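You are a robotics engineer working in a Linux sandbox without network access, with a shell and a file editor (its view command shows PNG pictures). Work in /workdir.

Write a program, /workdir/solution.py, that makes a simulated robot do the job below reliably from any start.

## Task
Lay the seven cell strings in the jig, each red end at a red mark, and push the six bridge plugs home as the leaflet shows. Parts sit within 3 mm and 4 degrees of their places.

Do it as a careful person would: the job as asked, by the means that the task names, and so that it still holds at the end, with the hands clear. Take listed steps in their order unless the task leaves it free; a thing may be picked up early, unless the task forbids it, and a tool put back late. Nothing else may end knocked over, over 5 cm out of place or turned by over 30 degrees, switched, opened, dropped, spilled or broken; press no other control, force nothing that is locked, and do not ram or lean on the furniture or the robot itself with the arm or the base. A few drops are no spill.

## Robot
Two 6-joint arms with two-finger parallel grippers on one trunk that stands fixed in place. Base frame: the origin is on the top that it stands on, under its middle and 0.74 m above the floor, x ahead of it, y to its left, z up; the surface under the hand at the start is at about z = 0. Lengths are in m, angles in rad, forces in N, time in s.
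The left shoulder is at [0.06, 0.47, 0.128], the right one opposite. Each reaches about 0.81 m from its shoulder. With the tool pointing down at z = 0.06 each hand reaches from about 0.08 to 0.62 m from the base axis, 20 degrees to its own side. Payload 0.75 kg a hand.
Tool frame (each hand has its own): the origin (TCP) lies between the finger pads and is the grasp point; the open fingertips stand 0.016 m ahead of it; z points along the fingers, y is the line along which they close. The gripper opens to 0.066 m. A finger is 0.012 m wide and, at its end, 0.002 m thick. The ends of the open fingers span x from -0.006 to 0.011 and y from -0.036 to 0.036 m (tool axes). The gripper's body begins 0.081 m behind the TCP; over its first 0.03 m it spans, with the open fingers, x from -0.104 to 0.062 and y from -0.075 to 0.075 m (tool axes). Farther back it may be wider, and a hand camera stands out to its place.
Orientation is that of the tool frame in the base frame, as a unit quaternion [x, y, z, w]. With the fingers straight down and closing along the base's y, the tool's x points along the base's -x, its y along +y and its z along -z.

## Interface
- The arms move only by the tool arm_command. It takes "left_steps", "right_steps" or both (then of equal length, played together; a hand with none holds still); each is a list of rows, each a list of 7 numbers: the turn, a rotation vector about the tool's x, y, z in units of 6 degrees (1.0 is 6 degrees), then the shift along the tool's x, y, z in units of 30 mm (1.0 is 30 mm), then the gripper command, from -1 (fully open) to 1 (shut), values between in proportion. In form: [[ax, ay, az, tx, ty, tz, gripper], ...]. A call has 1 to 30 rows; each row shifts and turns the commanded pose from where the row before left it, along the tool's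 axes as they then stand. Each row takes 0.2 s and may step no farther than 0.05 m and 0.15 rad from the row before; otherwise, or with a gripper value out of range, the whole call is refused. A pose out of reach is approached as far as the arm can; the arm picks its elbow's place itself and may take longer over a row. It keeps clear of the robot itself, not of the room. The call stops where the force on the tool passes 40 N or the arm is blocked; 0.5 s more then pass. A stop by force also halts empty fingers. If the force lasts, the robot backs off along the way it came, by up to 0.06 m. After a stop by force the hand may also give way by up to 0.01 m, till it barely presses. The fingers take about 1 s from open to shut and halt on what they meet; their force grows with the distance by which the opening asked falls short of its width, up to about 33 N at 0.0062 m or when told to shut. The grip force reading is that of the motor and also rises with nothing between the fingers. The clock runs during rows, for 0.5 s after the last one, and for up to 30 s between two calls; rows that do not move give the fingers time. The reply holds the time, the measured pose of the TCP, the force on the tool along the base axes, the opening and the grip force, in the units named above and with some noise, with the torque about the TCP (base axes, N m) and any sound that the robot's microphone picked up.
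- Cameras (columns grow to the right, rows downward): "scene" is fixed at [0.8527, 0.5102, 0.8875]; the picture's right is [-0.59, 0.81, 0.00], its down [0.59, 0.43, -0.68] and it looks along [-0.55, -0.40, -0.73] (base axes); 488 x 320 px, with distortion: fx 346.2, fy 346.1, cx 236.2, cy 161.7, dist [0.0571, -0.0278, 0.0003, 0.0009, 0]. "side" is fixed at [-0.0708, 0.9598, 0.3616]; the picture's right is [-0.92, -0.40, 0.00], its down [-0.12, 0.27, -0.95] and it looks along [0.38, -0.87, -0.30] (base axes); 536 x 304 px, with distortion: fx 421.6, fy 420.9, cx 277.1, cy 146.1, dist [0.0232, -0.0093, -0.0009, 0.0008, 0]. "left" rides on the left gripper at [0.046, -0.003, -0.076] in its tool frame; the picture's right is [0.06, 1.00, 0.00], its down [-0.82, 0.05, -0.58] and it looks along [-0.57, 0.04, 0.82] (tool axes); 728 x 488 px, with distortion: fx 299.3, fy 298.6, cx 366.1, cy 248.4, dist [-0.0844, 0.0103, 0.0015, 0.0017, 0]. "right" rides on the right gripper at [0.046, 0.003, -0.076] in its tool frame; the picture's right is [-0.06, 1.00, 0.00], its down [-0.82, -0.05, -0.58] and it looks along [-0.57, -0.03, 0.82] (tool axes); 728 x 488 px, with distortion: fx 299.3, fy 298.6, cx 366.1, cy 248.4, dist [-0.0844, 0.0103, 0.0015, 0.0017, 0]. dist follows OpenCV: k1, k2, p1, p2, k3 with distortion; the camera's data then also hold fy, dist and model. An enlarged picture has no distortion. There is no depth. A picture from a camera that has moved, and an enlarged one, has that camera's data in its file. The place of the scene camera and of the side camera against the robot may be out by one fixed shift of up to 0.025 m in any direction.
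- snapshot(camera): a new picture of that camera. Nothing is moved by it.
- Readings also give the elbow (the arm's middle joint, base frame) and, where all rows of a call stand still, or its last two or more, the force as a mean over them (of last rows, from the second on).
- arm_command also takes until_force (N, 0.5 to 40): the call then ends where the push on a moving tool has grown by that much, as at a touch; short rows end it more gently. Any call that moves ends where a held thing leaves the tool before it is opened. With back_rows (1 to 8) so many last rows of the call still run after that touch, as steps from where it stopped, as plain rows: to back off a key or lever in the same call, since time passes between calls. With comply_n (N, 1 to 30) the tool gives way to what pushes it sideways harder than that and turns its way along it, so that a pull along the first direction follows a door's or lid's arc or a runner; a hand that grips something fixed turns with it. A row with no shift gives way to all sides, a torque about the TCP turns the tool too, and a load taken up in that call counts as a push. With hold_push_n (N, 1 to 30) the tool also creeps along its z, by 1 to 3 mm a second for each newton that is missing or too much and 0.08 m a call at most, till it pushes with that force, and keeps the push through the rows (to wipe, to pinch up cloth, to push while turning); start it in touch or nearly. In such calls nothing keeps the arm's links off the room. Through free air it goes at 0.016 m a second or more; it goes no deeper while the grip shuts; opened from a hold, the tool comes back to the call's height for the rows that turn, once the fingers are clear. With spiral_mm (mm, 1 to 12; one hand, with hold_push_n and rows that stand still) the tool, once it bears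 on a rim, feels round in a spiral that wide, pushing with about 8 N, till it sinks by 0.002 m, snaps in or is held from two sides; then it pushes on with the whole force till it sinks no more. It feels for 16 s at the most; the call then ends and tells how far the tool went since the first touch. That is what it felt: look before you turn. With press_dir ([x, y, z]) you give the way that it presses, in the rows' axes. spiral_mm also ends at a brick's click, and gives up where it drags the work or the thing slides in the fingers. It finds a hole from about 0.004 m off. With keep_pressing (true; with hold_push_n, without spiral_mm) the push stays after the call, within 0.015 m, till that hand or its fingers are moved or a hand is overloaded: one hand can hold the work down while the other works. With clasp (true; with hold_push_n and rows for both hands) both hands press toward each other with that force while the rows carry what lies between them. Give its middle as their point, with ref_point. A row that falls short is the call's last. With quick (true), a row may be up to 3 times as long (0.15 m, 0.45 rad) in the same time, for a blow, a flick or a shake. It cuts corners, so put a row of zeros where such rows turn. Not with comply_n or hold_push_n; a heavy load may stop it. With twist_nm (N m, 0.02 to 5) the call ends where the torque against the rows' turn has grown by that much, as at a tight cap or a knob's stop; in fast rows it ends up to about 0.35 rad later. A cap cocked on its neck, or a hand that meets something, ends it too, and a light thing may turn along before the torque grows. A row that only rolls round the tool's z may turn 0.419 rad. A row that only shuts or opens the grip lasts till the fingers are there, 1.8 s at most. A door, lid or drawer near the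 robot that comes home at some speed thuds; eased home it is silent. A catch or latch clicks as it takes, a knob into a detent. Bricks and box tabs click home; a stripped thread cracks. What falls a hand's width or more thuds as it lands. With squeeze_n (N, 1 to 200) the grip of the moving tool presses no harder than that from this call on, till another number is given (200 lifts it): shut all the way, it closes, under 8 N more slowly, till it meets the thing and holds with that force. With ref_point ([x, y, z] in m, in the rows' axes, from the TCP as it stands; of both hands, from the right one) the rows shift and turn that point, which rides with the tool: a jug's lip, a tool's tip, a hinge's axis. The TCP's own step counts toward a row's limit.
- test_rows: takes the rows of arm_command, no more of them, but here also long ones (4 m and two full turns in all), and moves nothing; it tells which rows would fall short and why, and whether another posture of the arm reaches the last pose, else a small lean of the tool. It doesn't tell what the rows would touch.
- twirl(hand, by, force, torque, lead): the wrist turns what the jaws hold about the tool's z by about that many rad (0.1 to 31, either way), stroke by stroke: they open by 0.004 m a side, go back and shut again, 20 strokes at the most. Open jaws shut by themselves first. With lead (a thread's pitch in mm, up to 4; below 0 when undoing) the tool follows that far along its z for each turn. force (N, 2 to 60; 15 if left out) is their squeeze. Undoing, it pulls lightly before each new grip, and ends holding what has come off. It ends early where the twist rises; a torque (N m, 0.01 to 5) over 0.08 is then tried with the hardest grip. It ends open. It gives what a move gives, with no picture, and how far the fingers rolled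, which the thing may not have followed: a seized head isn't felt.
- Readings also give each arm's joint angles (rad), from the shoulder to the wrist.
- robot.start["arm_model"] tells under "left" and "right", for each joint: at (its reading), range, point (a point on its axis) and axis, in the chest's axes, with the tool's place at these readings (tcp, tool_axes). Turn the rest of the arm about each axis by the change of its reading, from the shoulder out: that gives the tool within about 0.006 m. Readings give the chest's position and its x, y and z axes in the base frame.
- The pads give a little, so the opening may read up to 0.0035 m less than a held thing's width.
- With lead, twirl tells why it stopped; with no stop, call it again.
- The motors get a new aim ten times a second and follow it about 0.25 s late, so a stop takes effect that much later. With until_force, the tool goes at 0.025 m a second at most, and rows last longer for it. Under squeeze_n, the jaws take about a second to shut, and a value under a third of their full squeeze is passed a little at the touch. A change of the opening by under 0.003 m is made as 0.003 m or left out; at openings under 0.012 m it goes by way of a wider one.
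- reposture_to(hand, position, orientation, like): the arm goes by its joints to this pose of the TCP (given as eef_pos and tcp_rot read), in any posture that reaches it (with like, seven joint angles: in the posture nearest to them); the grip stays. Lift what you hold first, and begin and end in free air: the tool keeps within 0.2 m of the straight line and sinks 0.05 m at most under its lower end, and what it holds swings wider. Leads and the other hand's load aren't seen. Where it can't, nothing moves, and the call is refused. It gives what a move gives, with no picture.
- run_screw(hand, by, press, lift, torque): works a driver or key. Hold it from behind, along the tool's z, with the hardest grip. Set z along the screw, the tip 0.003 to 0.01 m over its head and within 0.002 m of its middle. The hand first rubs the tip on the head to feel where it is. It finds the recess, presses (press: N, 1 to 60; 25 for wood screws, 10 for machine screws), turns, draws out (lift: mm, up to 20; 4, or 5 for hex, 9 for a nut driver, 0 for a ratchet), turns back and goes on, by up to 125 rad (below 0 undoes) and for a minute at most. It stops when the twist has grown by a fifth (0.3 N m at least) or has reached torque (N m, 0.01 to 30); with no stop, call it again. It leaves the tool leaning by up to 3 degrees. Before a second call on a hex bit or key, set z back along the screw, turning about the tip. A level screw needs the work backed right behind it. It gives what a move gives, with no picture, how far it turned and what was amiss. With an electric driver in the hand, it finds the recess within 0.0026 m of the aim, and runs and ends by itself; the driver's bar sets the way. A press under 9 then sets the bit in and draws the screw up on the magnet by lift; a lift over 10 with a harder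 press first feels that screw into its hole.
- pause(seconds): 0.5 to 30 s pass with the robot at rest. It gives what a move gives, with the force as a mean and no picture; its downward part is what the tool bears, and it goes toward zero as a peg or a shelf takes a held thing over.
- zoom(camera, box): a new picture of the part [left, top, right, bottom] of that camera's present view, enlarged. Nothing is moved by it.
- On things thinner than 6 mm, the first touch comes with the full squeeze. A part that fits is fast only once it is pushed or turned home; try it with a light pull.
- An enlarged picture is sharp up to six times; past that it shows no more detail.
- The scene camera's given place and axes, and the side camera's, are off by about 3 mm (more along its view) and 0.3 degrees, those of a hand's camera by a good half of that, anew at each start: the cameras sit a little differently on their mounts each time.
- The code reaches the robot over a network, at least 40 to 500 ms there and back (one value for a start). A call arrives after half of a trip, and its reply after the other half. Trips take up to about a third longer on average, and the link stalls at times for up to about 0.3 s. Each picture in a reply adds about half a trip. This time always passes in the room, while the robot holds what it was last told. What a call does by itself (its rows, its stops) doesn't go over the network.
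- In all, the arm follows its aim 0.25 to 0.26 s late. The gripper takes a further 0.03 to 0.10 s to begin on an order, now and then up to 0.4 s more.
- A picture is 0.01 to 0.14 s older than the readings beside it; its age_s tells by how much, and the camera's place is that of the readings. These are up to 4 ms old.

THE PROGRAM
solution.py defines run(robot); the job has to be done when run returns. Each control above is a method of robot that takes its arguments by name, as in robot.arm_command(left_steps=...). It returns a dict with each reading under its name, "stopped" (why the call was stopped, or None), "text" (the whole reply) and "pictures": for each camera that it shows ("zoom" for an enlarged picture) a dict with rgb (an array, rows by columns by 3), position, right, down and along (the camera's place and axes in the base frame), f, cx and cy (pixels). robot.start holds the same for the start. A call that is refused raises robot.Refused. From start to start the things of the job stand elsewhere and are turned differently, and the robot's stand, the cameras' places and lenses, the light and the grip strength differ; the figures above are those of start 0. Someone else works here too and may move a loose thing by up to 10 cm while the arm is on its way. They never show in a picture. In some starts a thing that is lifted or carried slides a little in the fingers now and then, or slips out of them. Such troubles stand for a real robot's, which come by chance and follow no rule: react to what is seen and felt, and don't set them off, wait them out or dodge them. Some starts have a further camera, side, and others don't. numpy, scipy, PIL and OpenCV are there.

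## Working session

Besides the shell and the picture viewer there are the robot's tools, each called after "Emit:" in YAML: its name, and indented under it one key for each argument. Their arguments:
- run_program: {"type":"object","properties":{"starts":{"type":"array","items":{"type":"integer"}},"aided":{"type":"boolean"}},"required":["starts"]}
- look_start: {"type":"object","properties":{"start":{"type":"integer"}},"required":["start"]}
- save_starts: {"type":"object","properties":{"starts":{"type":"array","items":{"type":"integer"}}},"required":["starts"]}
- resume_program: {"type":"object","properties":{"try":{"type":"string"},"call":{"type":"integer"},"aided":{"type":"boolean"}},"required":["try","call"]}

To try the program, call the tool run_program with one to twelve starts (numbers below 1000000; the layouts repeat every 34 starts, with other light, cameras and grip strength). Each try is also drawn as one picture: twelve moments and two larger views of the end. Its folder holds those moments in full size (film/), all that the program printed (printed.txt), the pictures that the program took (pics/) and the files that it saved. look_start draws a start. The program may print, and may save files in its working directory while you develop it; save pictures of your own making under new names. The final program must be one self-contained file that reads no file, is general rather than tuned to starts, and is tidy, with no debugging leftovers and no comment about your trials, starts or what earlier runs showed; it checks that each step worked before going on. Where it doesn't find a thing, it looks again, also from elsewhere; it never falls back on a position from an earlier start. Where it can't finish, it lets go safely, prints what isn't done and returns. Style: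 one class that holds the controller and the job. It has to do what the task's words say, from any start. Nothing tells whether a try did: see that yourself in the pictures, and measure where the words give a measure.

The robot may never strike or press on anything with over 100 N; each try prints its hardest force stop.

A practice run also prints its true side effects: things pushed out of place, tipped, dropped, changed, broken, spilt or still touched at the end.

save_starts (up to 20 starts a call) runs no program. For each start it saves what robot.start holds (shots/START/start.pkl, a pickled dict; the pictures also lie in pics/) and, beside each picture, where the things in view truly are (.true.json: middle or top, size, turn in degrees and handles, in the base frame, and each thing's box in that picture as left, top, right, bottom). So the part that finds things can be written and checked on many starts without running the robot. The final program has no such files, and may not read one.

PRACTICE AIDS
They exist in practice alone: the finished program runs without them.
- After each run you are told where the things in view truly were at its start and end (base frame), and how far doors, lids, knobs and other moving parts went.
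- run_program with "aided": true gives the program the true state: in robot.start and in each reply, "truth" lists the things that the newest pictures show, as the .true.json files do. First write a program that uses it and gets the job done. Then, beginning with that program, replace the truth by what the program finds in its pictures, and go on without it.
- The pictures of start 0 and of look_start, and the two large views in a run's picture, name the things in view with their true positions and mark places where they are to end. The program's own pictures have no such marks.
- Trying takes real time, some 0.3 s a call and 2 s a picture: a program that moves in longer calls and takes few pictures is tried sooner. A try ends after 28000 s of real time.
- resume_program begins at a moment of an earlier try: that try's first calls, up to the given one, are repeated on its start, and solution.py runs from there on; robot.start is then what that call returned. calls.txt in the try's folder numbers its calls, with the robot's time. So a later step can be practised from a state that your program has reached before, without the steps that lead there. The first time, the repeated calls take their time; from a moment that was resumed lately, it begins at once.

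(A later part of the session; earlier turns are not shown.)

```bash
cd /workdir && cat src/b_ctrl.py
```

```text
class StringJob:
    """Controller of the two arms, and the job."""

    def __init__(self, robot):
        self.robot = robot
        self.reply = robot.start
        self.left, self.right = self.arms = [self.new_arm(name) for name in ('left', 'right')]
        self.things = []
        self.jig = None
        self.sightings = []
        self.failures = []
        self.snaps = 0
        self.set_goals()
        self.teal, self.white = np.zeros((2,) + CELLS.shape[:2], bool)
        self.wall = self.right.shoulder[1] - 0.1
        self.read(robot.start)
        for arm in self.arms:
            arm.aim = arm.q.copy()

    # ------------------------------------------------------------ moving

    def new_arm(self, name):
        """An arm's state. Joint angles are signed so that both arms have the same kinematics.

        q is what the motors read and aim what they were told; offset turns q into the true angles. bias is the sag
        that has been learnt at the present place, and jig is where the arm has last seen the jig from there.
        """
        picture, side = self.robot.start['pictures'][name], 1 if name == 'left' else -1
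        return SimpleNamespace(
            name=name, side=side, shoulder=np.array([0.06, side * 0.47, 0.128]),
            sign=np.array([-side, 1, 1, -side, 1, -side]), offset=np.zeros(6), bias=np.zeros(6), short=np.zeros(6),
            mount=inv(tool_pose(self.robot.start, name)) @ camera_pose(picture), lens=self.new_view(picture),
            opening=OPEN, held=None, grip=None, jig=None)

    def other(self, arm):
        return self.left if arm is self.right else self.right

    def read(self, reply):
        """Takes in a reply. The tool's pose is read more finely than the joints, so it refines them."""
        self.reply = reply
        self.snaps += 'snap' in reply['text']
        for arm in self.arms:
            coarse = np.array(reply[arm.name + '_joint angles'])[JOINTS] * arm.sign
            fine = joints_for(arm.shoulder, tool_pose(reply, arm.name))
            arm.q, arm.read_mount = fine if abs(fine - coarse).max() < 0.03 else coarse, None
            arm.width = reply[arm.name + '_grip_width']
            arm.force = np.array(reply[arm.name + '_force'])
            if arm.held and arm.width < 0.004:
                arm.held.pose, arm.held.lost = self.where(arm.held), True
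                arm.held = None

    @staticmethod
    def tool(arm):
        """The true pose of the tool."""
        return links(arm.shoulder, arm.q + arm.offset)[1]

    def play_rows(self, arm, steps, **options):
        """Sends steps (shift and turn in the tool's axes) with the arm's present opening."""
        rows = np.c_[steps[:, 3:] / (6 * DEG), steps[:, :3] / 0.03, np.full(len(steps), 1 - 2 * arm.opening / OPEN)]
        self.read(self.robot.arm_command(**{arm.name + '_steps': rows.tolist()}, **options))
        return self.reply

    def send(self, arm, aims):
        """Plays joint aims, with rows put in where they lie far apart. Tells whether the arm came to their end."""
        aims = np.vstack([arm.aim, aims])
        parts = np.ceil(self.lengths(arm, aims) / 0.039).astype(int)
        aims = np.vstack([np.linspace(a, b, count + 1)[1:] for a, b, count in zip(aims, aims[1:], parts)])
        for first in range(0, len(aims), 30):
            frames = links(arm.shoulder, np.vstack([arm.aim, aims[first:first + 30]]))[1]
            stopped = self.play_rows(arm, twist(inv(frames[:-1]) @ frames[1:]))['stopped']
            arm.aim = aims[first:first + 30][-1].copy()
            sag, friction = self.play(arm, arm.q)
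            if stopped or (abs(arm.aim - arm.q - sag) - friction).max() > 0.04:
                self.resync(arm)
                return False
        return True

    @staticmethod
    def torques(arm, q, point, force):
        """What the joints must give, at true angles q, for a point of the tool to push straight down."""
        heights = links(arm.shoulder, q[..., None, :] + 1e-6 * np.eye(7, 6, -1))[1][..., 2, :] @ np.r_[point, 1]
        return force * (heights[..., :1] - heights[..., 1:]) / 1e-6

    def wipe(self, arm, point, force, way):
        """Bears down with a point of the tool, which is in touch, and keeps that up along a level way."""
        start = self.tool(arm)
        path = self.timed(arm, self.straight(arm, start, pose(way) @ start), 0.005)
        sag, friction = self.play(arm, path - arm.offset)
        aims = path - arm.offset + sag + self.torques(arm, path, point, force) / STIFFNESS
        self.send(arm, np.vstack([aims[:1], aims[:1], aims + friction * np.sign(np.gradient(path, axis=0))]))
        self.resync(arm)

    def press(self, arm, point, forces, floor=0.0):
        """Pushes straight down with a point of the tool, force by force, till it is at a floor or something snaps.

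        Each joint's aim leads by the torque that the force asks of it, so that no side load comes of the push.
        Tells whether there was a snap.
        """
        start, lead, snaps = self.tool(arm), arm.aim - arm.q, self.snaps
        for force in forces:
            height = apply(self.tool(arm), point)[2]
            if height < floor:
                break
            q = joints_for(arm.shoulder, raised(start, height - apply(start, point)[2]))
            torque, q = self.torques(arm, q, point, force), q - arm.offset
            sag, friction = self.play(arm, q)
            share = np.tanh(abs(torque) / 0.5)
            aim = q + torque / STIFFNESS + (1 - share) * lead + share * (sag + np.sign(torque) * friction)
            frames = links(arm.shoulder, np.linspace(arm.aim, aim, 4)[[0, 1, 2, 3, 3]])[1]
            arm.aim = aim
            if self.play_rows(arm, twist(inv(frames[:-1]) @ frames[1:]))['stopped'] or self.snaps > snaps:
                break
        self.resync(arm)
        return self.snaps > snaps

    @staticmethod
    def lengths(arm, path):
        """The length of each step of a joint path in metres, with turns counted in."""
        frames = links(arm.shoulder, path)[1]
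        steps = twist(inv(frames[:-1]) @ frames[1:])
        return np.max([norm(steps[:, :3], axis=1), 0.28 * norm(steps[:, 3:], axis=1),
                       0.2 * abs(np.diff(path, axis=0)).max(1)], 0) + 1e-9

    def timed(self, arm, path, pace):
        """Spaces a joint path into rows of about pace metres that start and end gently."""
        length = np.r_[0, np.cumsum(self.lengths(arm, path))]
        count = int(length[-1] / pace) + 3
        speed = np.minimum(np.minimum(np.arange(count), np.arange(count)[::-1]) + 0.5, 2)
        at = np.cumsum(speed) / speed.sum() * length[-1]
        return np.stack([np.interp(at, length, path[:, j]) for j in range(6)], 1)

    def resync(self, arm):
        """Gives the arm an absolute aim where it stands; rows only ever shift the aim."""
        aim = arm.q + self.play(arm, arm.q)[0]
        frame = links(arm.shoulder, aim)[1]
        try:
            self.read(self.robot.reposture_to(
                hand=arm.name, position=frame[:3, 3].tolist(), like=np.insert(aim * arm.sign, 2, 0).tolist(),
                orientation=Rotation.from_matrix(frame[:3, :3]).as_quat().tolist()))
            arm.aim = aim
        except self.robot.Refused:
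            arm.aim = arm.q.copy()

    @staticmethod
    def play(arm, q):
        """By how much the aim has to lead each joint against its sag, and by how much more against its friction."""
        radius = norm(UPPER_ARM) * np.sin(q[..., 1:2] + 0.2) + FOREARM * np.sin(q[..., 1:2] + q[..., 2:3])
        shoulder = np.eye(6)[1] * radius
        return (arm.bias + np.array([0, 0, -10, 0, 1, 0]) * 0.001 - 0.039 * shoulder,
                np.array([5.3, 1, 7, 2.5, 2.5, 5.5]) * 0.001 + 0.027 * shoulder)

    def travel(self, arm, legs, pace=0.03):
        """Runs along legs of true joint angles."""
        arm.bias, arm.jig = 0.5 * arm.bias, None
        path = np.vstack([self.timed(arm, leg - arm.offset, pace) for leg in legs])
        sag, friction = self.play(arm, path)
        return self.send(arm, path + sag + friction * np.tanh(np.diff(path, axis=0, prepend=arm.q[None]) / 0.003))

    def straight(self, arm, start, goal, count=12):
        """True joint angles along the straight line between two tool poses."""
        frames = start @ untwist(np.outer(np.linspace(0, 1, count), twist(inv(start) @ goal)))
        return np.unwrap(joints_for(arm.shoulder, frames), axis=0)

    def glide(self, arm, goal, pace=0.008, least=0.002):
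        """A slow, straight move in which each joint's aim leads by that joint's play.

        Joints that would turn by less than least are left alone. What the others fall short by is learnt.
        """
        path = self.timed(arm, self.straight(arm, self.tool(arm), goal) - arm.offset, pace)
        way = path[-1] - arm.q
        moving = abs(way) > least
        sag, friction = self.play(arm, path[-1])
        aims = np.where(moving, path + sag + np.sign(way) * friction, arm.aim)
        if not self.send(arm, np.vstack([aims, aims[-1]])):
            return False
        arm.short = moving * (path[-1] - arm.q)
        return True

    def shift(self, arm, way, pace=0.008):
        return self.glide(arm, pose(way) @ self.tool(arm), pace)

    def settle(self, arm, goal, tolerance=0.0008, tries=5, points=TIP):
        """Brings the tool to a pose in free air, if it can till the given points of it are within the tolerance."""
        def miss():
            way = apply(goal, points) - apply(self.tool(arm), points)
            return norm(way.reshape(-1, 3) * [1, 1, 0.5], axis=1).max()

        for _ in range(tries):
            if miss() < tolerance:
                break
            if not self.glide(arm, goal, least=np.array([1, 1.2, 1.5, 3, 3, 3]) * 0.001):
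                return False
            arm.bias = (arm.bias + 0.55 * arm.short).clip(-0.02, 0.02)
        if miss() > 0.004:
            arm.bias *= 0
            self.resync(arm)
        return miss() < 0.004

    def set_opening(self, arm, opening):
        arm.opening = opening
        return self.send(arm, np.tile(arm.aim, (3, 1)))

    # ------------------------------------------------------------ seeing

    @staticmethod
    def new_view(picture):
        rgb = picture['rgb'].astype(np.float32)
        r, g, b = cv2.split(rgb)
        yellowness = 300 * (np.minimum(r, 1.2 * g) - b) / (r + g + b + 30)
        return SimpleNamespace(image=np.dstack([rgb, yellowness]), dist=np.array(picture.get('dist', np.zeros(5))),
                               focal=np.array([picture['f'], picture.get('fy', picture['f'])]),
                               centre=np.array([picture['cx'], picture['cy']]), smoothed={})

    def look(self, arm, around=None):
        """A picture from the hand's camera; enlarged to take in the points around, if they are given.

        The camera's given place has an error of its own, so it only tells how the arm has crept since it stopped.
        """
        if around is None:
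            picture = self.robot.snapshot(camera=arm.name)['pictures'][arm.name]
        else:
            size = np.array(arm.lens.image.shape[1::-1])
            pixels = project(arm.lens, apply(inv(self.tool(arm) @ arm.mount), around))
            half = size / 2 * np.clip((np.ptp(pixels, axis=0) / size).max(), 1 / 6, 0.95)
            middle = np.clip((pixels.min(0) + pixels.max(0)) / 2, half, size - half)
            box = np.r_[middle - half, middle + half].astype(int).tolist()
            picture = self.robot.zoom(camera=arm.name, box=box)['pictures']['zoom']
        if arm.read_mount is None:
            arm.read_mount = inv(links(arm.shoulder, arm.q)[1]) @ camera_pose(picture)
        else:
            arm.q = joints_for(arm.shoulder, camera_pose(picture) @ inv(arm.read_mount))
        view = self.new_view(picture)
        view.arm, view.q, view.pose = arm, arm.q, self.tool(arm) @ arm.mount
        view.fingers = [(inv(arm.mount), ConvexHull(p).equations) for p in finger_points(arm.width, 0.001)]
        return view

    def solids(self, view, subject=None):
        """What can hide an edge of the subject in a view, apart from itself, in the camera's frame."""
        found = list(view.fingers)
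        for thing in self.things:
            if thing is not subject and not thing.lost:
                frame = inv(view.pose) @ self.where(thing)
                found += [(frame @ pose(box[:3]), box_faces(box[3:] + 0.0005)) for box in BOXES[thing.kind]]
        return found

    def model(self, thing, guess):
        """A thing's edges and the boxes by which it hides them; what an upright plug stands in hides its pins."""
        boxes = list(BOXES[thing.kind] - np.repeat([0, 0.0008], 3))
        if thing.kind == 'plug' and guess[2, 2] > 0.9 and not any(arm.held is thing for arm in self.arms):
            boxes.append(np.array([0, 0, -0.0102, 0.02, 0.03, 0.01]))
        return SimpleNamespace(edges=EDGES[thing.kind], boxes=boxes)

    def where(self, thing):
        for arm in self.arms:
            if arm.held is thing:
                return self.tool(arm) @ arm.grip
        return thing.pose

    def fit(self, view, thing, guess, sigma, search=0.0, doubt=1.0):
        """Fits a thing from a guess that is uncertain by sigma along the base's axes; doubt scales the camera's."""
        frame = inv(view.pose) @ guess
        upright = inv(guess) @ pose(guess[:3, 3])
        covariance = spread(upright, sigma) + spread(inv(frame), doubt * np.repeat([0.002, 0.005], 3))
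        result = fit_edges(view, frame, self.model(thing, guess), self.solids(view, thing), covariance, search)
        result.pose, result.worth = view.pose @ result.frame, result.count - 1.5 * (result.seen - result.count)
        return result

    # ------------------------------------------------------------ calibrating

    def find_fingertips(self, arm):
        """Corrects the camera's place on the hand by where it sees the open fingers."""
        view = self.look(arm)
        covariance = np.diag(np.repeat([0.003, 0.0005], 3) ** 2)
        fingers = SimpleNamespace(edges=finger_edges(arm.width), boxes=[])
        result = fit_edges(view, inv(arm.mount), fingers, [], covariance, 0.006)
        if result.share > 0.6:
            arm.mount = inv(result.frame)
        return result.share > 0.6

    def find_jig(self, view):
        """Looks for the pattern of the red marks among the red patches of a view."""
        pixels = patch_middles(colours(view.image).red)[0][:30]
        if len(pixels) < 4:
            return None
        spots = cast(view, pixels, RAIL_HEIGHT)
        jig, best = self.jig or SimpleNamespace(kind='jig'), None
        for a, b, lane in product(spots, spots, range(5)):
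            way = b - a
            if abs(way[1] - 2 * LANE_PITCH) > 0.02 or abs(way[0]) > 0.04:
                continue
            guess = pose(a, np.arctan2(-way[0], way[1]) * Z) @ pose(-MARKS[lane])
            gaps = norm(apply(guess, MARKS)[:, None] - spots, axis=2)
            near = gaps.min(1) < 0.04
            if near.sum() < 4:
                continue
            frame, matched = inv(view.pose) @ guess, pixels[gaps.argmin(1)[near]]
            nudge = least_squares(lambda x: np.r_[
                (project(view, apply(untwist(x) @ frame, MARKS[near])) - matched).ravel(), x[:3] / 0.02, x[3:] / 0.06],
                np.zeros(6), loss='soft_l1', x_scale=0.01).x
            result = self.fit(view, jig, view.pose @ untwist(nudge) @ frame, np.repeat([0.01, 0.05], 3))
            if result.worth > (best.worth if best else 60):
                best = result
        return best

    def calibrate(self, view, result):
        """Adds a sighting of the jig, and solves all sightings for the joints' offsets and the jig's place."""
        def jig_pose(x):
            return pose([x[12], x[13], RAIL_HEIGHT + x[15]], x[14] * Z)

        def misses(x):
            out = [x[:12] / 0.04, x[15:] / 0.002]
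            for arm, offset in zip(self.arms, x[:12].reshape(2, 6)):
                own = [s for s in self.sightings if s.arm is arm]
                if own:
                    cameras = links(arm.shoulder, np.array([s.q for s in own]) + offset)[1] @ arm.mount
                    seen = cameras @ np.array([s.frame for s in own])
                    out += [s.weight @ miss for s, miss in zip(own, twist(inv(jig_pose(x)) @ seen))]
            return np.concatenate(out)

        covariance = inv(result.information + 100 * np.eye(6)) + spread(inv(result.frame), np.repeat([0.0006, 0.0015], 3))
        self.sightings.append(SimpleNamespace(arm=view.arm, q=view.q, frame=result.frame,
                                              weight=np.linalg.cholesky(inv(covariance)).T))
        start = np.r_[self.left.offset, self.right.offset, self.jig.pose[:2, 3], heading(self.jig.pose), 0]
        x = least_squares(misses, start, loss='soft_l1', f_scale=2, x_scale=0.01, max_nfev=15).x
        self.left.offset, self.right.offset = x[:6], x[6:12]
        self.jig.pose = jig_pose(x)

    def circle_jig(self, arm):
        """Views the jig from several sides and calibrates the arm by what it sees. Gives the views."""
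        views = []
        for x, y, z, yaw, lean in ((-0.13, 0.12, 0.09, 0, 0), (-0.08, 0.15, 0.13, -45, 20), (0, 0.24, 0.12, -90, 0),
                                   (0.01, 0.1, 0.14, -155, 0), (-0.12, 0.05, 0.12, 20, -15)):
            tool = downward(apply(self.jig.pose, [x, arm.side * y, z]), arm.side * yaw * DEG, lean * DEG)
            tools = pose(np.outer(np.arange(5), [0.015, -arm.side * 0.02, 0])) @ tool
            if any(self.go(arm, tool) for tool in tools[self.roomy(arm, tools)]):
                view = self.look(arm)
                result = self.fit(view, self.jig, self.jig.pose, np.full(6, 1e-4), 0.015, 4)
                if result.share > 0.6:
                    self.calibrate(view, result)
                    views.append(view)
        return views

    def learn_arm(self, arm):
        """Finds the jig with an arm and calibrates the arm, anew from elsewhere if need be. Gives the views."""
        self.park(self.other(arm))
        for x, y, z in ((0.19, 0.05, 0.2), (0.25, 0.1, 0.25), (0.16, 0.12, 0.17), (0.28, 0.0, 0.2)):
            self.go(arm, downward([x, arm.side * y, z]))
            self.find_fingertips(arm)
            first = self.look(arm)
            result = self.find_jig(first)
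            if result is None:
                continue
            self.jig = self.jig or self.add('jig', result.pose)
            if not self.sightings:
                self.jig.pose = result.pose
            self.calibrate(first, result)
            views = [first] + self.circle_jig(arm)
            if len(views) > 3:
                for view in views:
                    view.pose = links(arm.shoulder, view.q + arm.offset)[1] @ arm.mount
                return views
            self.sightings, arm.offset = [s for s in self.sightings if s.arm is not arm], np.zeros(6)
        return []
```

```bash
cd /workdir && cat src/c_find.py src/d_plan.py
```

```text
    # ------------------------------------------------------------ finding things

    def add(self, kind, frame):
        """Notes a thing that has been found: the nearest lost one of its kind, or a new one."""
        lost = [thing for thing in self.all(kind) if thing.lost]
        if lost:
            thing = min(lost, key=lambda t: norm(t.pose[:3, 3] - frame[:3, 3]))
        else:
            thing = SimpleNamespace(kind=kind)
            self.things.append(thing)
        thing.pose, thing.lost, thing.goal, thing.presses, thing.snapped = frame, False, None, 0, False
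        return thing

    def all(self, *kinds):
        return [thing for thing in self.things if thing.kind in kinds]

    def missing(self, kind):
        return sum(not thing.lost for thing in self.all(kind)) < COUNT.get(kind, 1)

    def boxes(self, things):
        return [(self.where(thing) @ pose(box[:3]), box[3:]) for thing in things for box in BOXES[thing.kind]]

    def chart(self, view):
        """Enters on the map where a view shows the bare table and where something white."""
        points = apply(inv(view.pose), CELLS)
        seen = in_frame(view, points) & (norm(points, axis=-1) < 3.5 * view.pose[2, 3])
        tint = colours(sample(view.image, project(view, points)))
        self.teal |= ndimage.binary_opening(seen & tint.teal)
        self.white |= seen & tint.white

    def refined(self, kind, frame, views):
        """The pose of the leaflet or the holder by the view that fits a guess best, and how many samples match."""
        thing, count = SimpleNamespace(kind=kind), 0
        for view in views:
            result = self.fit(view, thing, frame, [0.02, 0.02, 0.001, 0.005, 0.005, 0.08], 0.03)
            if result.share > 0.55 and result.count > max(count, 25):
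                frame, count = self.rested(view, kind, result.pose), result.count
        return frame, count

    def find_leaflet(self, views):
        """Tries the leaflet at places beyond the jig, for the one where its border parts white from the table."""
        places = grid(range(130, 360, 10), range(-300, 401, 15), (0,))[:, None, :3] + self.jig.pose[0, 3] * X
        frames = (pose(places, np.outer(np.arange(-15, 16, 3) * DEG, Z)) @ spin(Y, LEAFLET_LEAN)).reshape(-1, 4, 4)
        border, score = EDGES['leaflet'][::2], np.zeros(len(frames))
        for view in views:
            points = [apply(inv(view.pose) @ frames, border[:, :3] - side * 0.008 * border[:, 6:9]) for side in SIGNS]
            inner, outer = (colours(sample(view.image, project(view, each))) for each in points)
            score += (in_frame(view, points[0]) * (1.0 * (inner.white & outer.teal) - inner.teal)).sum(1)
        if score.max() > 40:
            self.add('leaflet', self.refined('leaflet', frames[score.argmax()], views)[0])

    def find_holder(self, view):
        """Looks on the map for the white rectangle that is best surrounded by bare table, and confirms it in a view."""
        value = np.where(self.teal, -1.0, self.white)
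        for frame, half in self.boxes(self.all('jig', 'leaflet')):
            value[box_distance(CELLS + 0.01 * Z, frame, half) < 0.015] = -0.5
        around, found = np.moveaxis(np.mgrid[-23:24, -23:24], 0, -1) * CELL, []
        for yaw in np.arange(0, 180, 4) * DEG:
            beyond = (abs(around @ spin(Z, yaw)[:2, :2]) - BOXES['holder'][0, 3:5]).max(-1)
            inside, rim = beyond < 0, (beyond >= 0) & (beyond < 0.015)
            score = cv2.filter2D(value, -1, inside / inside.sum() - rim / rim.sum()) * (CELLS[..., 1] > self.wall)
            found.append((score.max(), pose(CELLS.reshape(-1, 3)[score.argmax()], yaw * Z)))
        score, guess = max(found, key=lambda option: option[0])
        frame, count = self.refined('holder', guess, [view]) if score > 0.8 else (None, 0)
        if count > 35:
            self.add('holder', frame)

    def find_wall(self):
        """The wall stands along the table's right edge."""
        bare = self.teal[(CELLS[:, 0, 0] > 0.15) & (CELLS[:, 0, 0] < 0.6)]
        wide = np.flatnonzero(bare.sum(0) > 12)
        self.wall = min(self.wall, CELLS[0, wide[0], 1]) if len(wide) else self.wall

    def over_jig(self, point):
        return box_distance(point, self.jig.pose, np.array([0.122, 0.17, 1])) < 0

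    def rested(self, view, kind, frame):
        """Moves a fitted pose along the line of sight onto the table or the holder, if it is nearly there."""
        low = np.sort(corners(kind, frame)[:8, 2])[:4].mean() if kind != 'leaflet' else frame[2, 3]
        level = HOLDER_HEIGHT if kind == 'plug' and frame[2, 2] > 0.9 else 0
        if abs(low - level) > 0.007 or self.over_jig(frame[:3, 3]):
            return frame
        ray = frame[:3, 3] - view.pose[:3, 3]
        return pose(ray * (level - low) / ray[2]) @ frame

    def identify(self, view, thing, guesses, search):
        """The best fit of a part that is about at one of the guessed poses, or None."""
        kind, scores = thing.kind, []
        for guess in guesses:
            frame = inv(view.pose) @ guess
            seen = visible(view, frame, self.model(thing, guess), view.fingers)
            scores.append(best_shift(view, frame, seen, search * view.focal[0] / frame[2, 3])[1] if len(seen) else 0)
        best = None
        for k in np.argsort(scores)[::-1][:6]:
            result = self.fit(view, thing, guesses[k], [0.01, 0.01, 0.01, 0.06, 0.06, 0.15], search)
            result = self.fit(view, thing, result.pose, [0.004, 0.004, 0.004, 0.04, 0.04, 0.06])
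            if result.share > 0.65 and result.count > 0.2 * len(EDGES[kind]) and (not best or result.worth > best.worth):
                best = result
        return best

    def string_at(self, view, pixel):
        """Fits a string whose red cube is at a pixel, on the table or on top of the jig."""
        cells = grid(range(-138, -12, 9), (-13, 0, 13), (-18,))[:, :3]
        guesses = []
        for level in (0, RAIL_HEIGHT, RAIL_HEIGHT + 0.015):
            frames = pose(cast(view, pixel, level + 0.021)[0], np.outer(np.arange(360) * DEG, Z))
            blue = colours(sample(view.image, project(view, apply(inv(view.pose) @ frames, cells)))).blue
            blue = ndimage.gaussian_filter1d(blue.clip(0, 0.1).mean(1), 2, mode='wrap')
            if blue.max() > 0.03:
                guesses += [frames[(blue.argmax() + k) % 360] @ pose([-CUBE_X, 0, -0.021]) for k in (-3, 0, 3)]
        if guesses:
            view = self.look(view.arm, corners('string', guesses[1], 0.025))
            return self.identify(view, SimpleNamespace(kind='string'), guesses, 0.012)
        return None

    def plug_at(self, view, pixel):
        """Fits a plug whose body is at a pixel, however it rests."""
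        over_jig = self.over_jig(cast(view, pixel, RAIL_HEIGHT)[0])
        guesses = [pose(cast(view, pixel, max(height, over_jig * 0.03))[0], yaw * DEG * Z) @ rest @ pose(-0.012 * Z)
                   for rest, height in PLUG_RESTS for yaw in range(0, 180 if abs(rest[2, 2]) > 0.5 else 360, 15)]
        view = self.look(view.arm, corners('plug', guesses[0], 0.025))
        return self.identify(view, SimpleNamespace(kind='plug'), guesses, 0.012)

    def discover(self, view):
        """Examines the red and the yellow patches of a view that nothing known accounts for."""
        tint = colours(view.image)
        for kind, mask, examine in (('string', tint.red, self.string_at), ('plug', tint.yellow, self.plug_at)):
            if not self.missing(kind):
                continue
            tried = list(apply(self.jig.pose, MARKS)) if kind == 'string' else []
            for pixel, depth in zip(*patch_middles(mask)):
                spot, foot = cast(view, pixel, RAIL_HEIGHT)[0], cast(view, pixel, -0.005)
                away = norm(spot - view.pose[:3, 3])
                known = [thing for thing in self.all(kind, 'leaflet') if not thing.lost]
                covers = [(inv(view.pose) @ frame, box_faces(half + 0.003)) for frame, half in self.boxes(known)]
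                if (self.missing(kind) and depth * away / view.focal[0] > 0.003 and away < min(0.5, 2.2 * view.pose[2, 3])
                        and all(norm(spot - other) > 0.012 for other in tried)
                        and not hidden(apply(inv(view.pose), foot), covers)[0]):
                    tried.append(spot)
                    result = examine(view, pixel)
                    if result:
                        self.add(kind, self.rested(view, kind, result.pose))

    def observe(self, arm):
        """Takes a picture, follows up the loose things near the hand, and looks out for the missing ones."""
        view = self.look(arm)
        self.chart(view)
        for thing in self.all('holder', 'string', 'plug'):
            if thing.lost or any(a.held is thing for a in self.arms) or norm(thing.pose[:3, 3] - view.pose[:3, 3]) > 0.25:
                continue
            result = self.fit(view, thing, thing.pose, [0.004, 0.004, 0.001, 0.02, 0.02, 0.04], 0.005)
            if result.seen < 0.2 * len(EDGES[thing.kind]):
                continue
            if result.share < 0.3:
                thing.lost, thing.goal = True, None
            elif result.share > 0.6 and thing.goal is None:
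                thing.pose = self.rested(view, thing.kind, result.pose)
        if self.missing('holder'):
            self.find_holder(view)
        self.discover(view)
        return view

    def turn_camera(self, target, distance, side=0.0, slant=0.0):
        """Brings a camera to where it sees a point past the fingers, if it can from that side and at that slant."""
        options = []
        for arm in self.arms:
            if arm.held:
                continue
            way = target - arm.shoulder
            tilt, turn = np.array(list(product((12, 25, 40, 55), range(-135, 136, 45)))).T * DEG
            tools = np.array([downward(NIL, np.arctan2(way[1], way[0]) + a, t - 14 * DEG) for t, a in zip(tilt, turn)])
            tools[:, :3, 3] = target - apply(tools @ arm.mount, distance * unit(np.array([[0, -0.38, 1]])))[:, 0]
            ok = self.roomy(arm, tools)
            cost = abs(tilt - slant) + 0.15 * abs(turn - side) + 2 * norm(way)
            options += [(c, arm, tool) for c, tool in zip(cost[ok], tools[ok])]
        for _, arm, tool in sorted(options, key=lambda option: option[0])[:3]:
            arm.opening = OPEN
            if self.clear_way(arm) and self.go(arm, tool):
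                return arm
        return None

    def survey(self, kinds):
        """Looks over the table, from other sides if need be, until no thing of these kinds is missing."""
        reached = np.min([norm(CELLS - arm.shoulder * [1, 1, 0], axis=-1) for arm in self.arms], 0)
        for side, distance in ((0, 0.33), (np.pi / 2, 0.27), (-np.pi / 2, 0.22)):
            unseen = (reached < 0.74) & (reached > 0.1) & (CELLS[..., 0] > 0.08) & (abs(CELLS[..., 1]) < 0.62)
            for frame, half in self.boxes(self.all('leaflet')):
                unseen &= box_distance(CELLS, frame, half) > 0.03
            while any(map(self.missing, kinds)):
                worth = ndimage.uniform_filter(1.0 * unseen, 25) * unseen
                if worth.max() < 0.25:
                    break
                for thing in self.all(*kinds):
                    if thing.lost:
                        worth *= 0.1 + np.exp(-norm(CELLS - thing.pose[:3, 3], axis=-1) / 0.1)
                target = CELLS.reshape(-1, 3)[(ndimage.gaussian_filter(worth, 6) * unseen).argmax()]
                unseen &= norm(CELLS - target, axis=-1) > 0.07
                arm = self.turn_camera(target, distance, side)
                if arm:
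                    view = self.observe(arm)
                    self.find_wall()
                    points = apply(inv(view.pose), CELLS[unseen])
                    unseen[unseen] = ~(in_frame(view, points, 45) & ~hidden(points, view.fingers)
                                       & (points[:, 1] < 0) & (norm(points, axis=1) < 1.45 * view.pose[2, 3]))

    # ------------------------------------------------------------ planning

    def obstacles(self, arm, skip=None, alone=False):
        """Boxes (frame, half size) that the arm has to keep clear of, the table first; alone leaves out the other arm."""
        boxes = [(pose([0.3, 0, -0.5]), np.array([2, 2, 0.5])),
                 (pose([0.3, self.wall - 0.5, 0.5]), np.array([1, 0.5, 1])),
                 (pose(), np.array([0.045, 0.045, 0.05])),
                 (spin(Y, -0.2) @ pose([0, 0, 0.3]), np.array([0.035, 0.03, 0.3]))]
        for each in self.arms:
            boxes += [(pose(each.shoulder * [1, 1, 0], turn * Z), np.array(half))
                      for turn in (0, np.pi / 4) for half in ([0.075, 0.075, 0.02], [0.05, 0.05, 0.17])]
        if not alone:
            other = self.other(arm)
            elbow, tool = links(other.shoulder, other.q + other.offset)
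            boxes.append((tool @ pose([-0.02, 0, -0.1]), np.array([0.09, 0.08, 0.12])))
            boxes += [(pose(p), np.full(3, 0.04)) for p in np.linspace(elbow, apply(tool, -HAND * Z), 5)]
        return boxes + self.boxes([thing for thing in self.things if thing is not arm.held and thing is not skip])

    @staticmethod
    def body_gap(arm, q, boxes):
        """The least gap round the gripper's body and the arm at true joint angles q."""
        elbow, tool = links(arm.shoulder, q)
        corner = arm.shoulder + (spin(Z, q[:, 0]) @ spin(Y, q[:, 1]))[:, :3, 2] * UPPER_ARM[2]
        limbs = np.concatenate([corner[None], np.linspace(elbow, tool[:, :3, 3] - HAND * tool[:, :3, 2], 6)])
        return np.minimum(ball_clearance(apply(tool, HAND_BALLS[:, :3]), HAND_BALLS[:, 3], boxes),
                          ball_clearance(limbs.swapaxes(0, 1), 0.05, boxes))

    @staticmethod
    def finger_gap(tools, opening, boxes):
        return ball_clearance(apply(tools, np.concatenate(finger_points(opening))), 0.0, boxes)

    @staticmethod
    def load_gap(kind, frames, boxes):
        return ball_clearance(apply(frames, CARRIED_BALLS[kind][:, :3]), CARRIED_BALLS[kind][:, 3], boxes)

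    @staticmethod
    def reach(arm, tool):
        """True joint angles for tool poses, and whether each is well within range and away from the arm's own foot."""
        q = joints_for(arm.shoulder, tool)
        body = tool[..., :2, 3] - 0.1 * tool[..., :2, 2] - arm.shoulder[:2]
        return q, ((q > JOINT_LOW) & (q < JOINT_HIGH)).all(-1) & (norm(body, axis=-1) > 0.19)

    def roomy(self, arm, tools):
        """At which tool poses the open hand and its arm are well clear of everything but the other arm."""
        (q, ok), boxes = self.reach(arm, tools), self.obstacles(arm, alone=True)
        return ok & (np.minimum(self.body_gap(arm, q, boxes), self.finger_gap(tools, OPEN, boxes)) > 0.015)

    def setbacks(self, arm, tools):
        """How often the arm has failed at about each of the tool poses."""
        return sum((norm(tools[..., :3, 3] - tool[:3, 3], axis=-1) < 0.015)
                   & (norm(tools[..., :3, :3] - tool[:3, :3], axis=(-1, -2)) < 0.2)
                   for who, tool in self.failures if who is arm)

    def room(self, arm, tools, width, boxes):
        """How much room the hand has to come down to each tool pose round a thing, and the opening that gives most."""
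        room, opening = np.full(len(tools), -1.0), np.zeros(len(tools))
        rows = np.flatnonzero((tools[:, 2, 2] < -0.5) & (norm(tools[:, :3, 3] - arm.shoulder, axis=1) < 0.8))
        for height in (HOVER, 0):
            if len(rows):
                q, ok = self.reach(arm, raised(tools[rows], height))
                rows, q = rows[ok], q[ok]
        if len(rows):
            body = self.body_gap(arm, q, boxes) - 0.002
            extras = np.array([0.016, 0.011, 0.007] if width else [0])
            slack = np.array([np.minimum(self.finger_gap(tools[rows], width + extra, boxes[1:]), extra / 2 or 0.008)
                              for extra in extras])
            room[rows], opening[rows] = np.minimum(body, slack.max(0)), width + extras[slack.argmax(0)]
        return room, opening

    def routes(self, arm, start, goal):
        """Ways between two sets of true joint angles, each as legs: up, across and down; the lowest first."""
        ends = links(arm.shoulder, np.array([start, goal]))[1]
        part = np.linspace(0, 1, 25)[:, None]
        swung = links(arm.shoulder, start + part * (goal - start))[1]
        flat = ends[0, :3, 3] + part * (ends[1, :3, 3] - ends[0, :3, 3])
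        bowed = flat + np.sin(np.pi * part) * [0.06, 0, 0]
        for height, track in product((0, 0.075, 0.1, 0.13, 0.17, 0.22, 0.28), (flat, swung[:, :3, 3], bowed)):
            across = swung.copy()
            across[:, :2, 3] = track[:, :2]
            across[:, 2, 3] = np.maximum(flat[:, 2], height)
            legs = [self.straight(arm, ends[0], across[0], 8), joints_for(arm.shoulder, across),
                    self.straight(arm, across[-1], ends[1], 8)]
            path = np.vstack(legs)
            if abs(np.diff(path, axis=0)).max() < 0.6 and ((path > JOINT_LOW - 0.3) & (path < JOINT_HIGH + 0.08)).all():
                yield [leg for leg in legs if abs(leg[-1] - leg[0]).max() > 0.002]

    def go(self, arm, goal):
        """Moves through free air to a tool pose. Tells whether it got there."""
        boxes, end = self.obstacles(arm), joints_for(arm.shoulder, goal)
        if self.body_gap(arm, end[None], boxes)[0] < -0.004:
            return False
        best, best_slack = None, -0.012
        for legs in self.routes(arm, arm.q + arm.offset, end):
            if not legs:
                return True
            path = np.vstack([self.timed(arm, leg, 0.012) for leg in legs])
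            tools = links(arm.shoulder, path)[1]
            gap = np.minimum(self.body_gap(arm, path, boxes), self.finger_gap(tools, max(arm.opening, arm.width), boxes))
            if arm.held:
                gap = np.minimum(gap, self.load_gap(arm.held.kind, tools @ arm.grip, boxes))
            steps = np.r_[0, np.cumsum(abs(np.diff(path, axis=0)).max(1))]
            wanted = np.minimum(0.016, np.minimum(gap[0] + 0.04 * steps, gap[-1] + 0.04 * (steps[-1] - steps)) - 0.002)
            slack = (gap - wanted).min()
            if slack > best_slack:
                best, best_slack = legs, slack
            if slack >= 0:
                break
        return best is not None and self.travel(arm, best)

    def park(self, arm):
        spot = downward([0.33, arm.side * 0.43, 0.19])
        return norm(self.tool(arm)[:3, 3] - spot[:3, 3]) < 0.03 or self.go(arm, spot)

    def clear_way(self, arm):
        """Takes the other arm out of this one's way."""
        other = self.other(arm)
        return other.side * self.tool(other)[1, 3] > 0.36 or self.park(other)

    def table(self):
        """The cells of the map that lie well inside the table's edges."""
        return ndimage.binary_erosion(ndimage.binary_fill_holes(ndimage.binary_closing(self.teal, iterations=6)),
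                                      iterations=8)

    def holds(self, kind):
        return [SimpleNamespace(arm=arm, grasp=grasp, cost=cost) for arm in self.arms for grasp, cost in GRASPS[kind]]

    def free_spots(self, kind):
        """Poses in which a part can be laid down on the bare table."""
        boxes = self.obstacles(self.left, alone=True)[1:]
        places = CELLS[::9, ::9][self.table()[::9, ::9]]
        rest = pose() if kind == 'string' else raised(PLUG_RESTS[0][0] @ pose(-0.012 * Z), 0.006)
        spots = (pose(places[:, None], np.outer(np.arange(8) * np.pi / 4, Z)) @ rest).reshape(-1, 4, 4)
        return spots[self.load_gap(kind, spots, boxes) > 0.025]

    def hop_costs(self, kind, frames, holds, skip=None):
        """For each pose of a part and each hold (arm, grasp, cost): what it costs to take or leave the part there,
        and the pose that goes with that cost, among those which look alike."""
        twins = frames[:, None] @ TWINS[kind]
        costs = np.zeros(twins.shape[:2] + (len(holds),))
        for arm in self.arms:
            own = [k for k, hold in enumerate(holds) if hold.arm is arm]
            tools = twins[:, :, None] @ np.array([holds[k].grasp for k in own])
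            room = self.room(arm, tools.reshape(-1, 4, 4), WIDTH[kind], self.obstacles(arm, skip, alone=True))[0]
            cost = np.where(room > 0.002, 0.004 / room.clip(0.002) - 0.5, np.inf)
            strain = 3 * (0.76 + tools[..., 2, 2]).clip(0) + 6 * (norm(tools[..., :3, 3] - arm.shoulder, axis=-1) - 0.56).clip(0)
            costs[:, :, own] = cost.reshape(tools.shape[:3]) + strain + 0.7 * self.setbacks(arm, tools)
        return costs.min(1), twins[np.arange(len(frames))[:, None], costs.argmin(1)]

    def plan(self, goal, things):
        """The first hop of the cheapest way to bring one of the things to a goal, or None.

        A hop is one pick and one put with one arm. Where no single hop will do, the part is passed on by way of the
        table or of a free socket.
        """
        kind = goal.kind
        holds = self.holds(kind)
        holds += [SimpleNamespace(arm=arm, grasp=inv(arm.grip), cost=0.0) for arm in self.arms if arm.held]
        hold_cost = np.array([hold.cost for hold in holds])
        picks = []
        for thing in things:
            costs, frames = self.hop_costs(kind, self.where(thing)[None], holds, thing)
            if any(arm.held for arm in self.arms):
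                costs[0, :-1], costs[0, -1] = np.inf, 0
            wrong_side = kind == 'string' and (thing.pose[1, 3] > self.jig.pose[1, 3]) != (goal.place[1, 3] > -LANE_PITCH / 2)
            picks.append((thing, costs[0] + hold_cost + 1.0 * wrong_side, frames[0]))
        stops = [goal]
        for relayed in (False, True):
            if relayed:
                stops += [other for other in self.goals if other.kind == kind == 'plug' and other is not goal
                          and self.occupant(other) is None]
            frames = np.array([self.jig.pose @ stop.place @ pose(LOOSE * (kind == 'plug') * Z) for stop in stops])
            if relayed:
                frames = np.concatenate([frames, self.free_spots(kind)])
            costs, twins = self.hop_costs(kind, frames, holds, things[0] if len(things) == 1 else None)
            detour = 1.5 + 2 * norm(frames[:, :3, 3] - frames[0, :3, 3], axis=1) + (np.arange(len(frames)) < len(stops))
            onward = np.r_[0, np.full(len(frames) - 1, np.inf)]
            for _ in range(3 * relayed):
                by_hold = (costs + onward[:, None]).min(0) + hold_cost
                onward[1:] = (costs + by_hold)[1:, :2 * len(GRASPS[kind])].min(1) + detour[1:]
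            totals = costs + onward[:, None]
            thing, cost, taken = min(picks, key=lambda pick: (pick[1] + totals).min())
            stop, hold = np.unravel_index((cost + totals).argmin(), totals.shape)
            if cost[hold] + totals[stop, hold] < (np.inf if relayed else 3):
                return SimpleNamespace(thing=thing, arm=holds[hold].arm, grasp=holds[hold].grasp, source=taken[hold],
                                       target=twins[stop, hold], stop=stops[stop] if stop < len(stops) else None,
                                       cost=cost[hold] + totals[stop, hold])
        return None

    def touches(self, thing, point, yaws, way=NIL):
        """The best arm, tool pose and point of the fingertips for touching a thing and taking it along a way.

        Fingers that lean touch with their lower edge.
        """
        options = []
        yaw, lean = np.array(list(product(yaws, np.array([0, 4, 8, 12, 18, 30, 45, -4, -8, -12, -18]) * DEG))).T
        contacts = TIP + np.outer(np.sign(lean), 0.0048 * X)
        tools = np.array([downward(point, a, b) for a, b in zip(yaw, lean)]) @ pose(-contacts)
        for arm in self.arms:
            boxes = self.obstacles(arm, thing, alone=True)
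            room = np.min([self.room(arm, pose(k * way) @ tools, 0, boxes)[0] for k in (0, 0.5, 1)], 0)
            cost = (4 * abs(lean) + 0.3 * (lean != 0) + 0.2 * (1 - np.cos(yaw)) - 100 * room
                    + 2 * norm(point - arm.shoulder) + 0.3 * self.setbacks(arm, tools))
            options += [(cost[k], arm, tools[k], contacts[k]) for k in np.flatnonzero(room > 0.002)]
        return min(options, key=lambda option: option[0])[1:] if options else (None, None, None)

    def drags(self, things):
        """Ways (thing, shift) to slide one of the things to where it is easier to take, the best first."""
        options = []
        ways = np.array([length * spin(Z, a * DEG)[:3, 0] for length in (0.025, 0.05, 0.08) for a in range(0, 360, 20)])
        for thing in things:
            boxes = self.obstacles(self.left, thing, alone=True)[1:]
            gaps = np.array([self.load_gap(thing.kind, pose(k * ways) @ thing.pose, boxes) for k in np.linspace(0, 1, 9)])
            ends = pose(ways) @ thing.pose
            cell = np.round((ends[:, :2, 3] - CELLS[0, 0, :2]) / CELL).astype(int).clip(0, np.array(self.teal.shape) - 1)
            away = np.min([norm(ends[:, :3, 3] - arm.shoulder, axis=1) for arm in self.arms], 0)
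            cost = (self.hop_costs(thing.kind, ends, self.holds(thing.kind), thing)[0].min(1).clip(None, 3)
                    - 30 * gaps[-1] + 6 * norm(ways, axis=1) + 10 * (away - 0.5).clip(0) + ~self.table()[tuple(cell.T)]
                    + 400 * (np.minimum(gaps[0], 0.004) - gaps.min(0)).clip(0))
            options += [(c, thing, way) for c, way in zip(cost, ways)]
        return [option[1:] for option in sorted(options, key=lambda option: option[0])]
```

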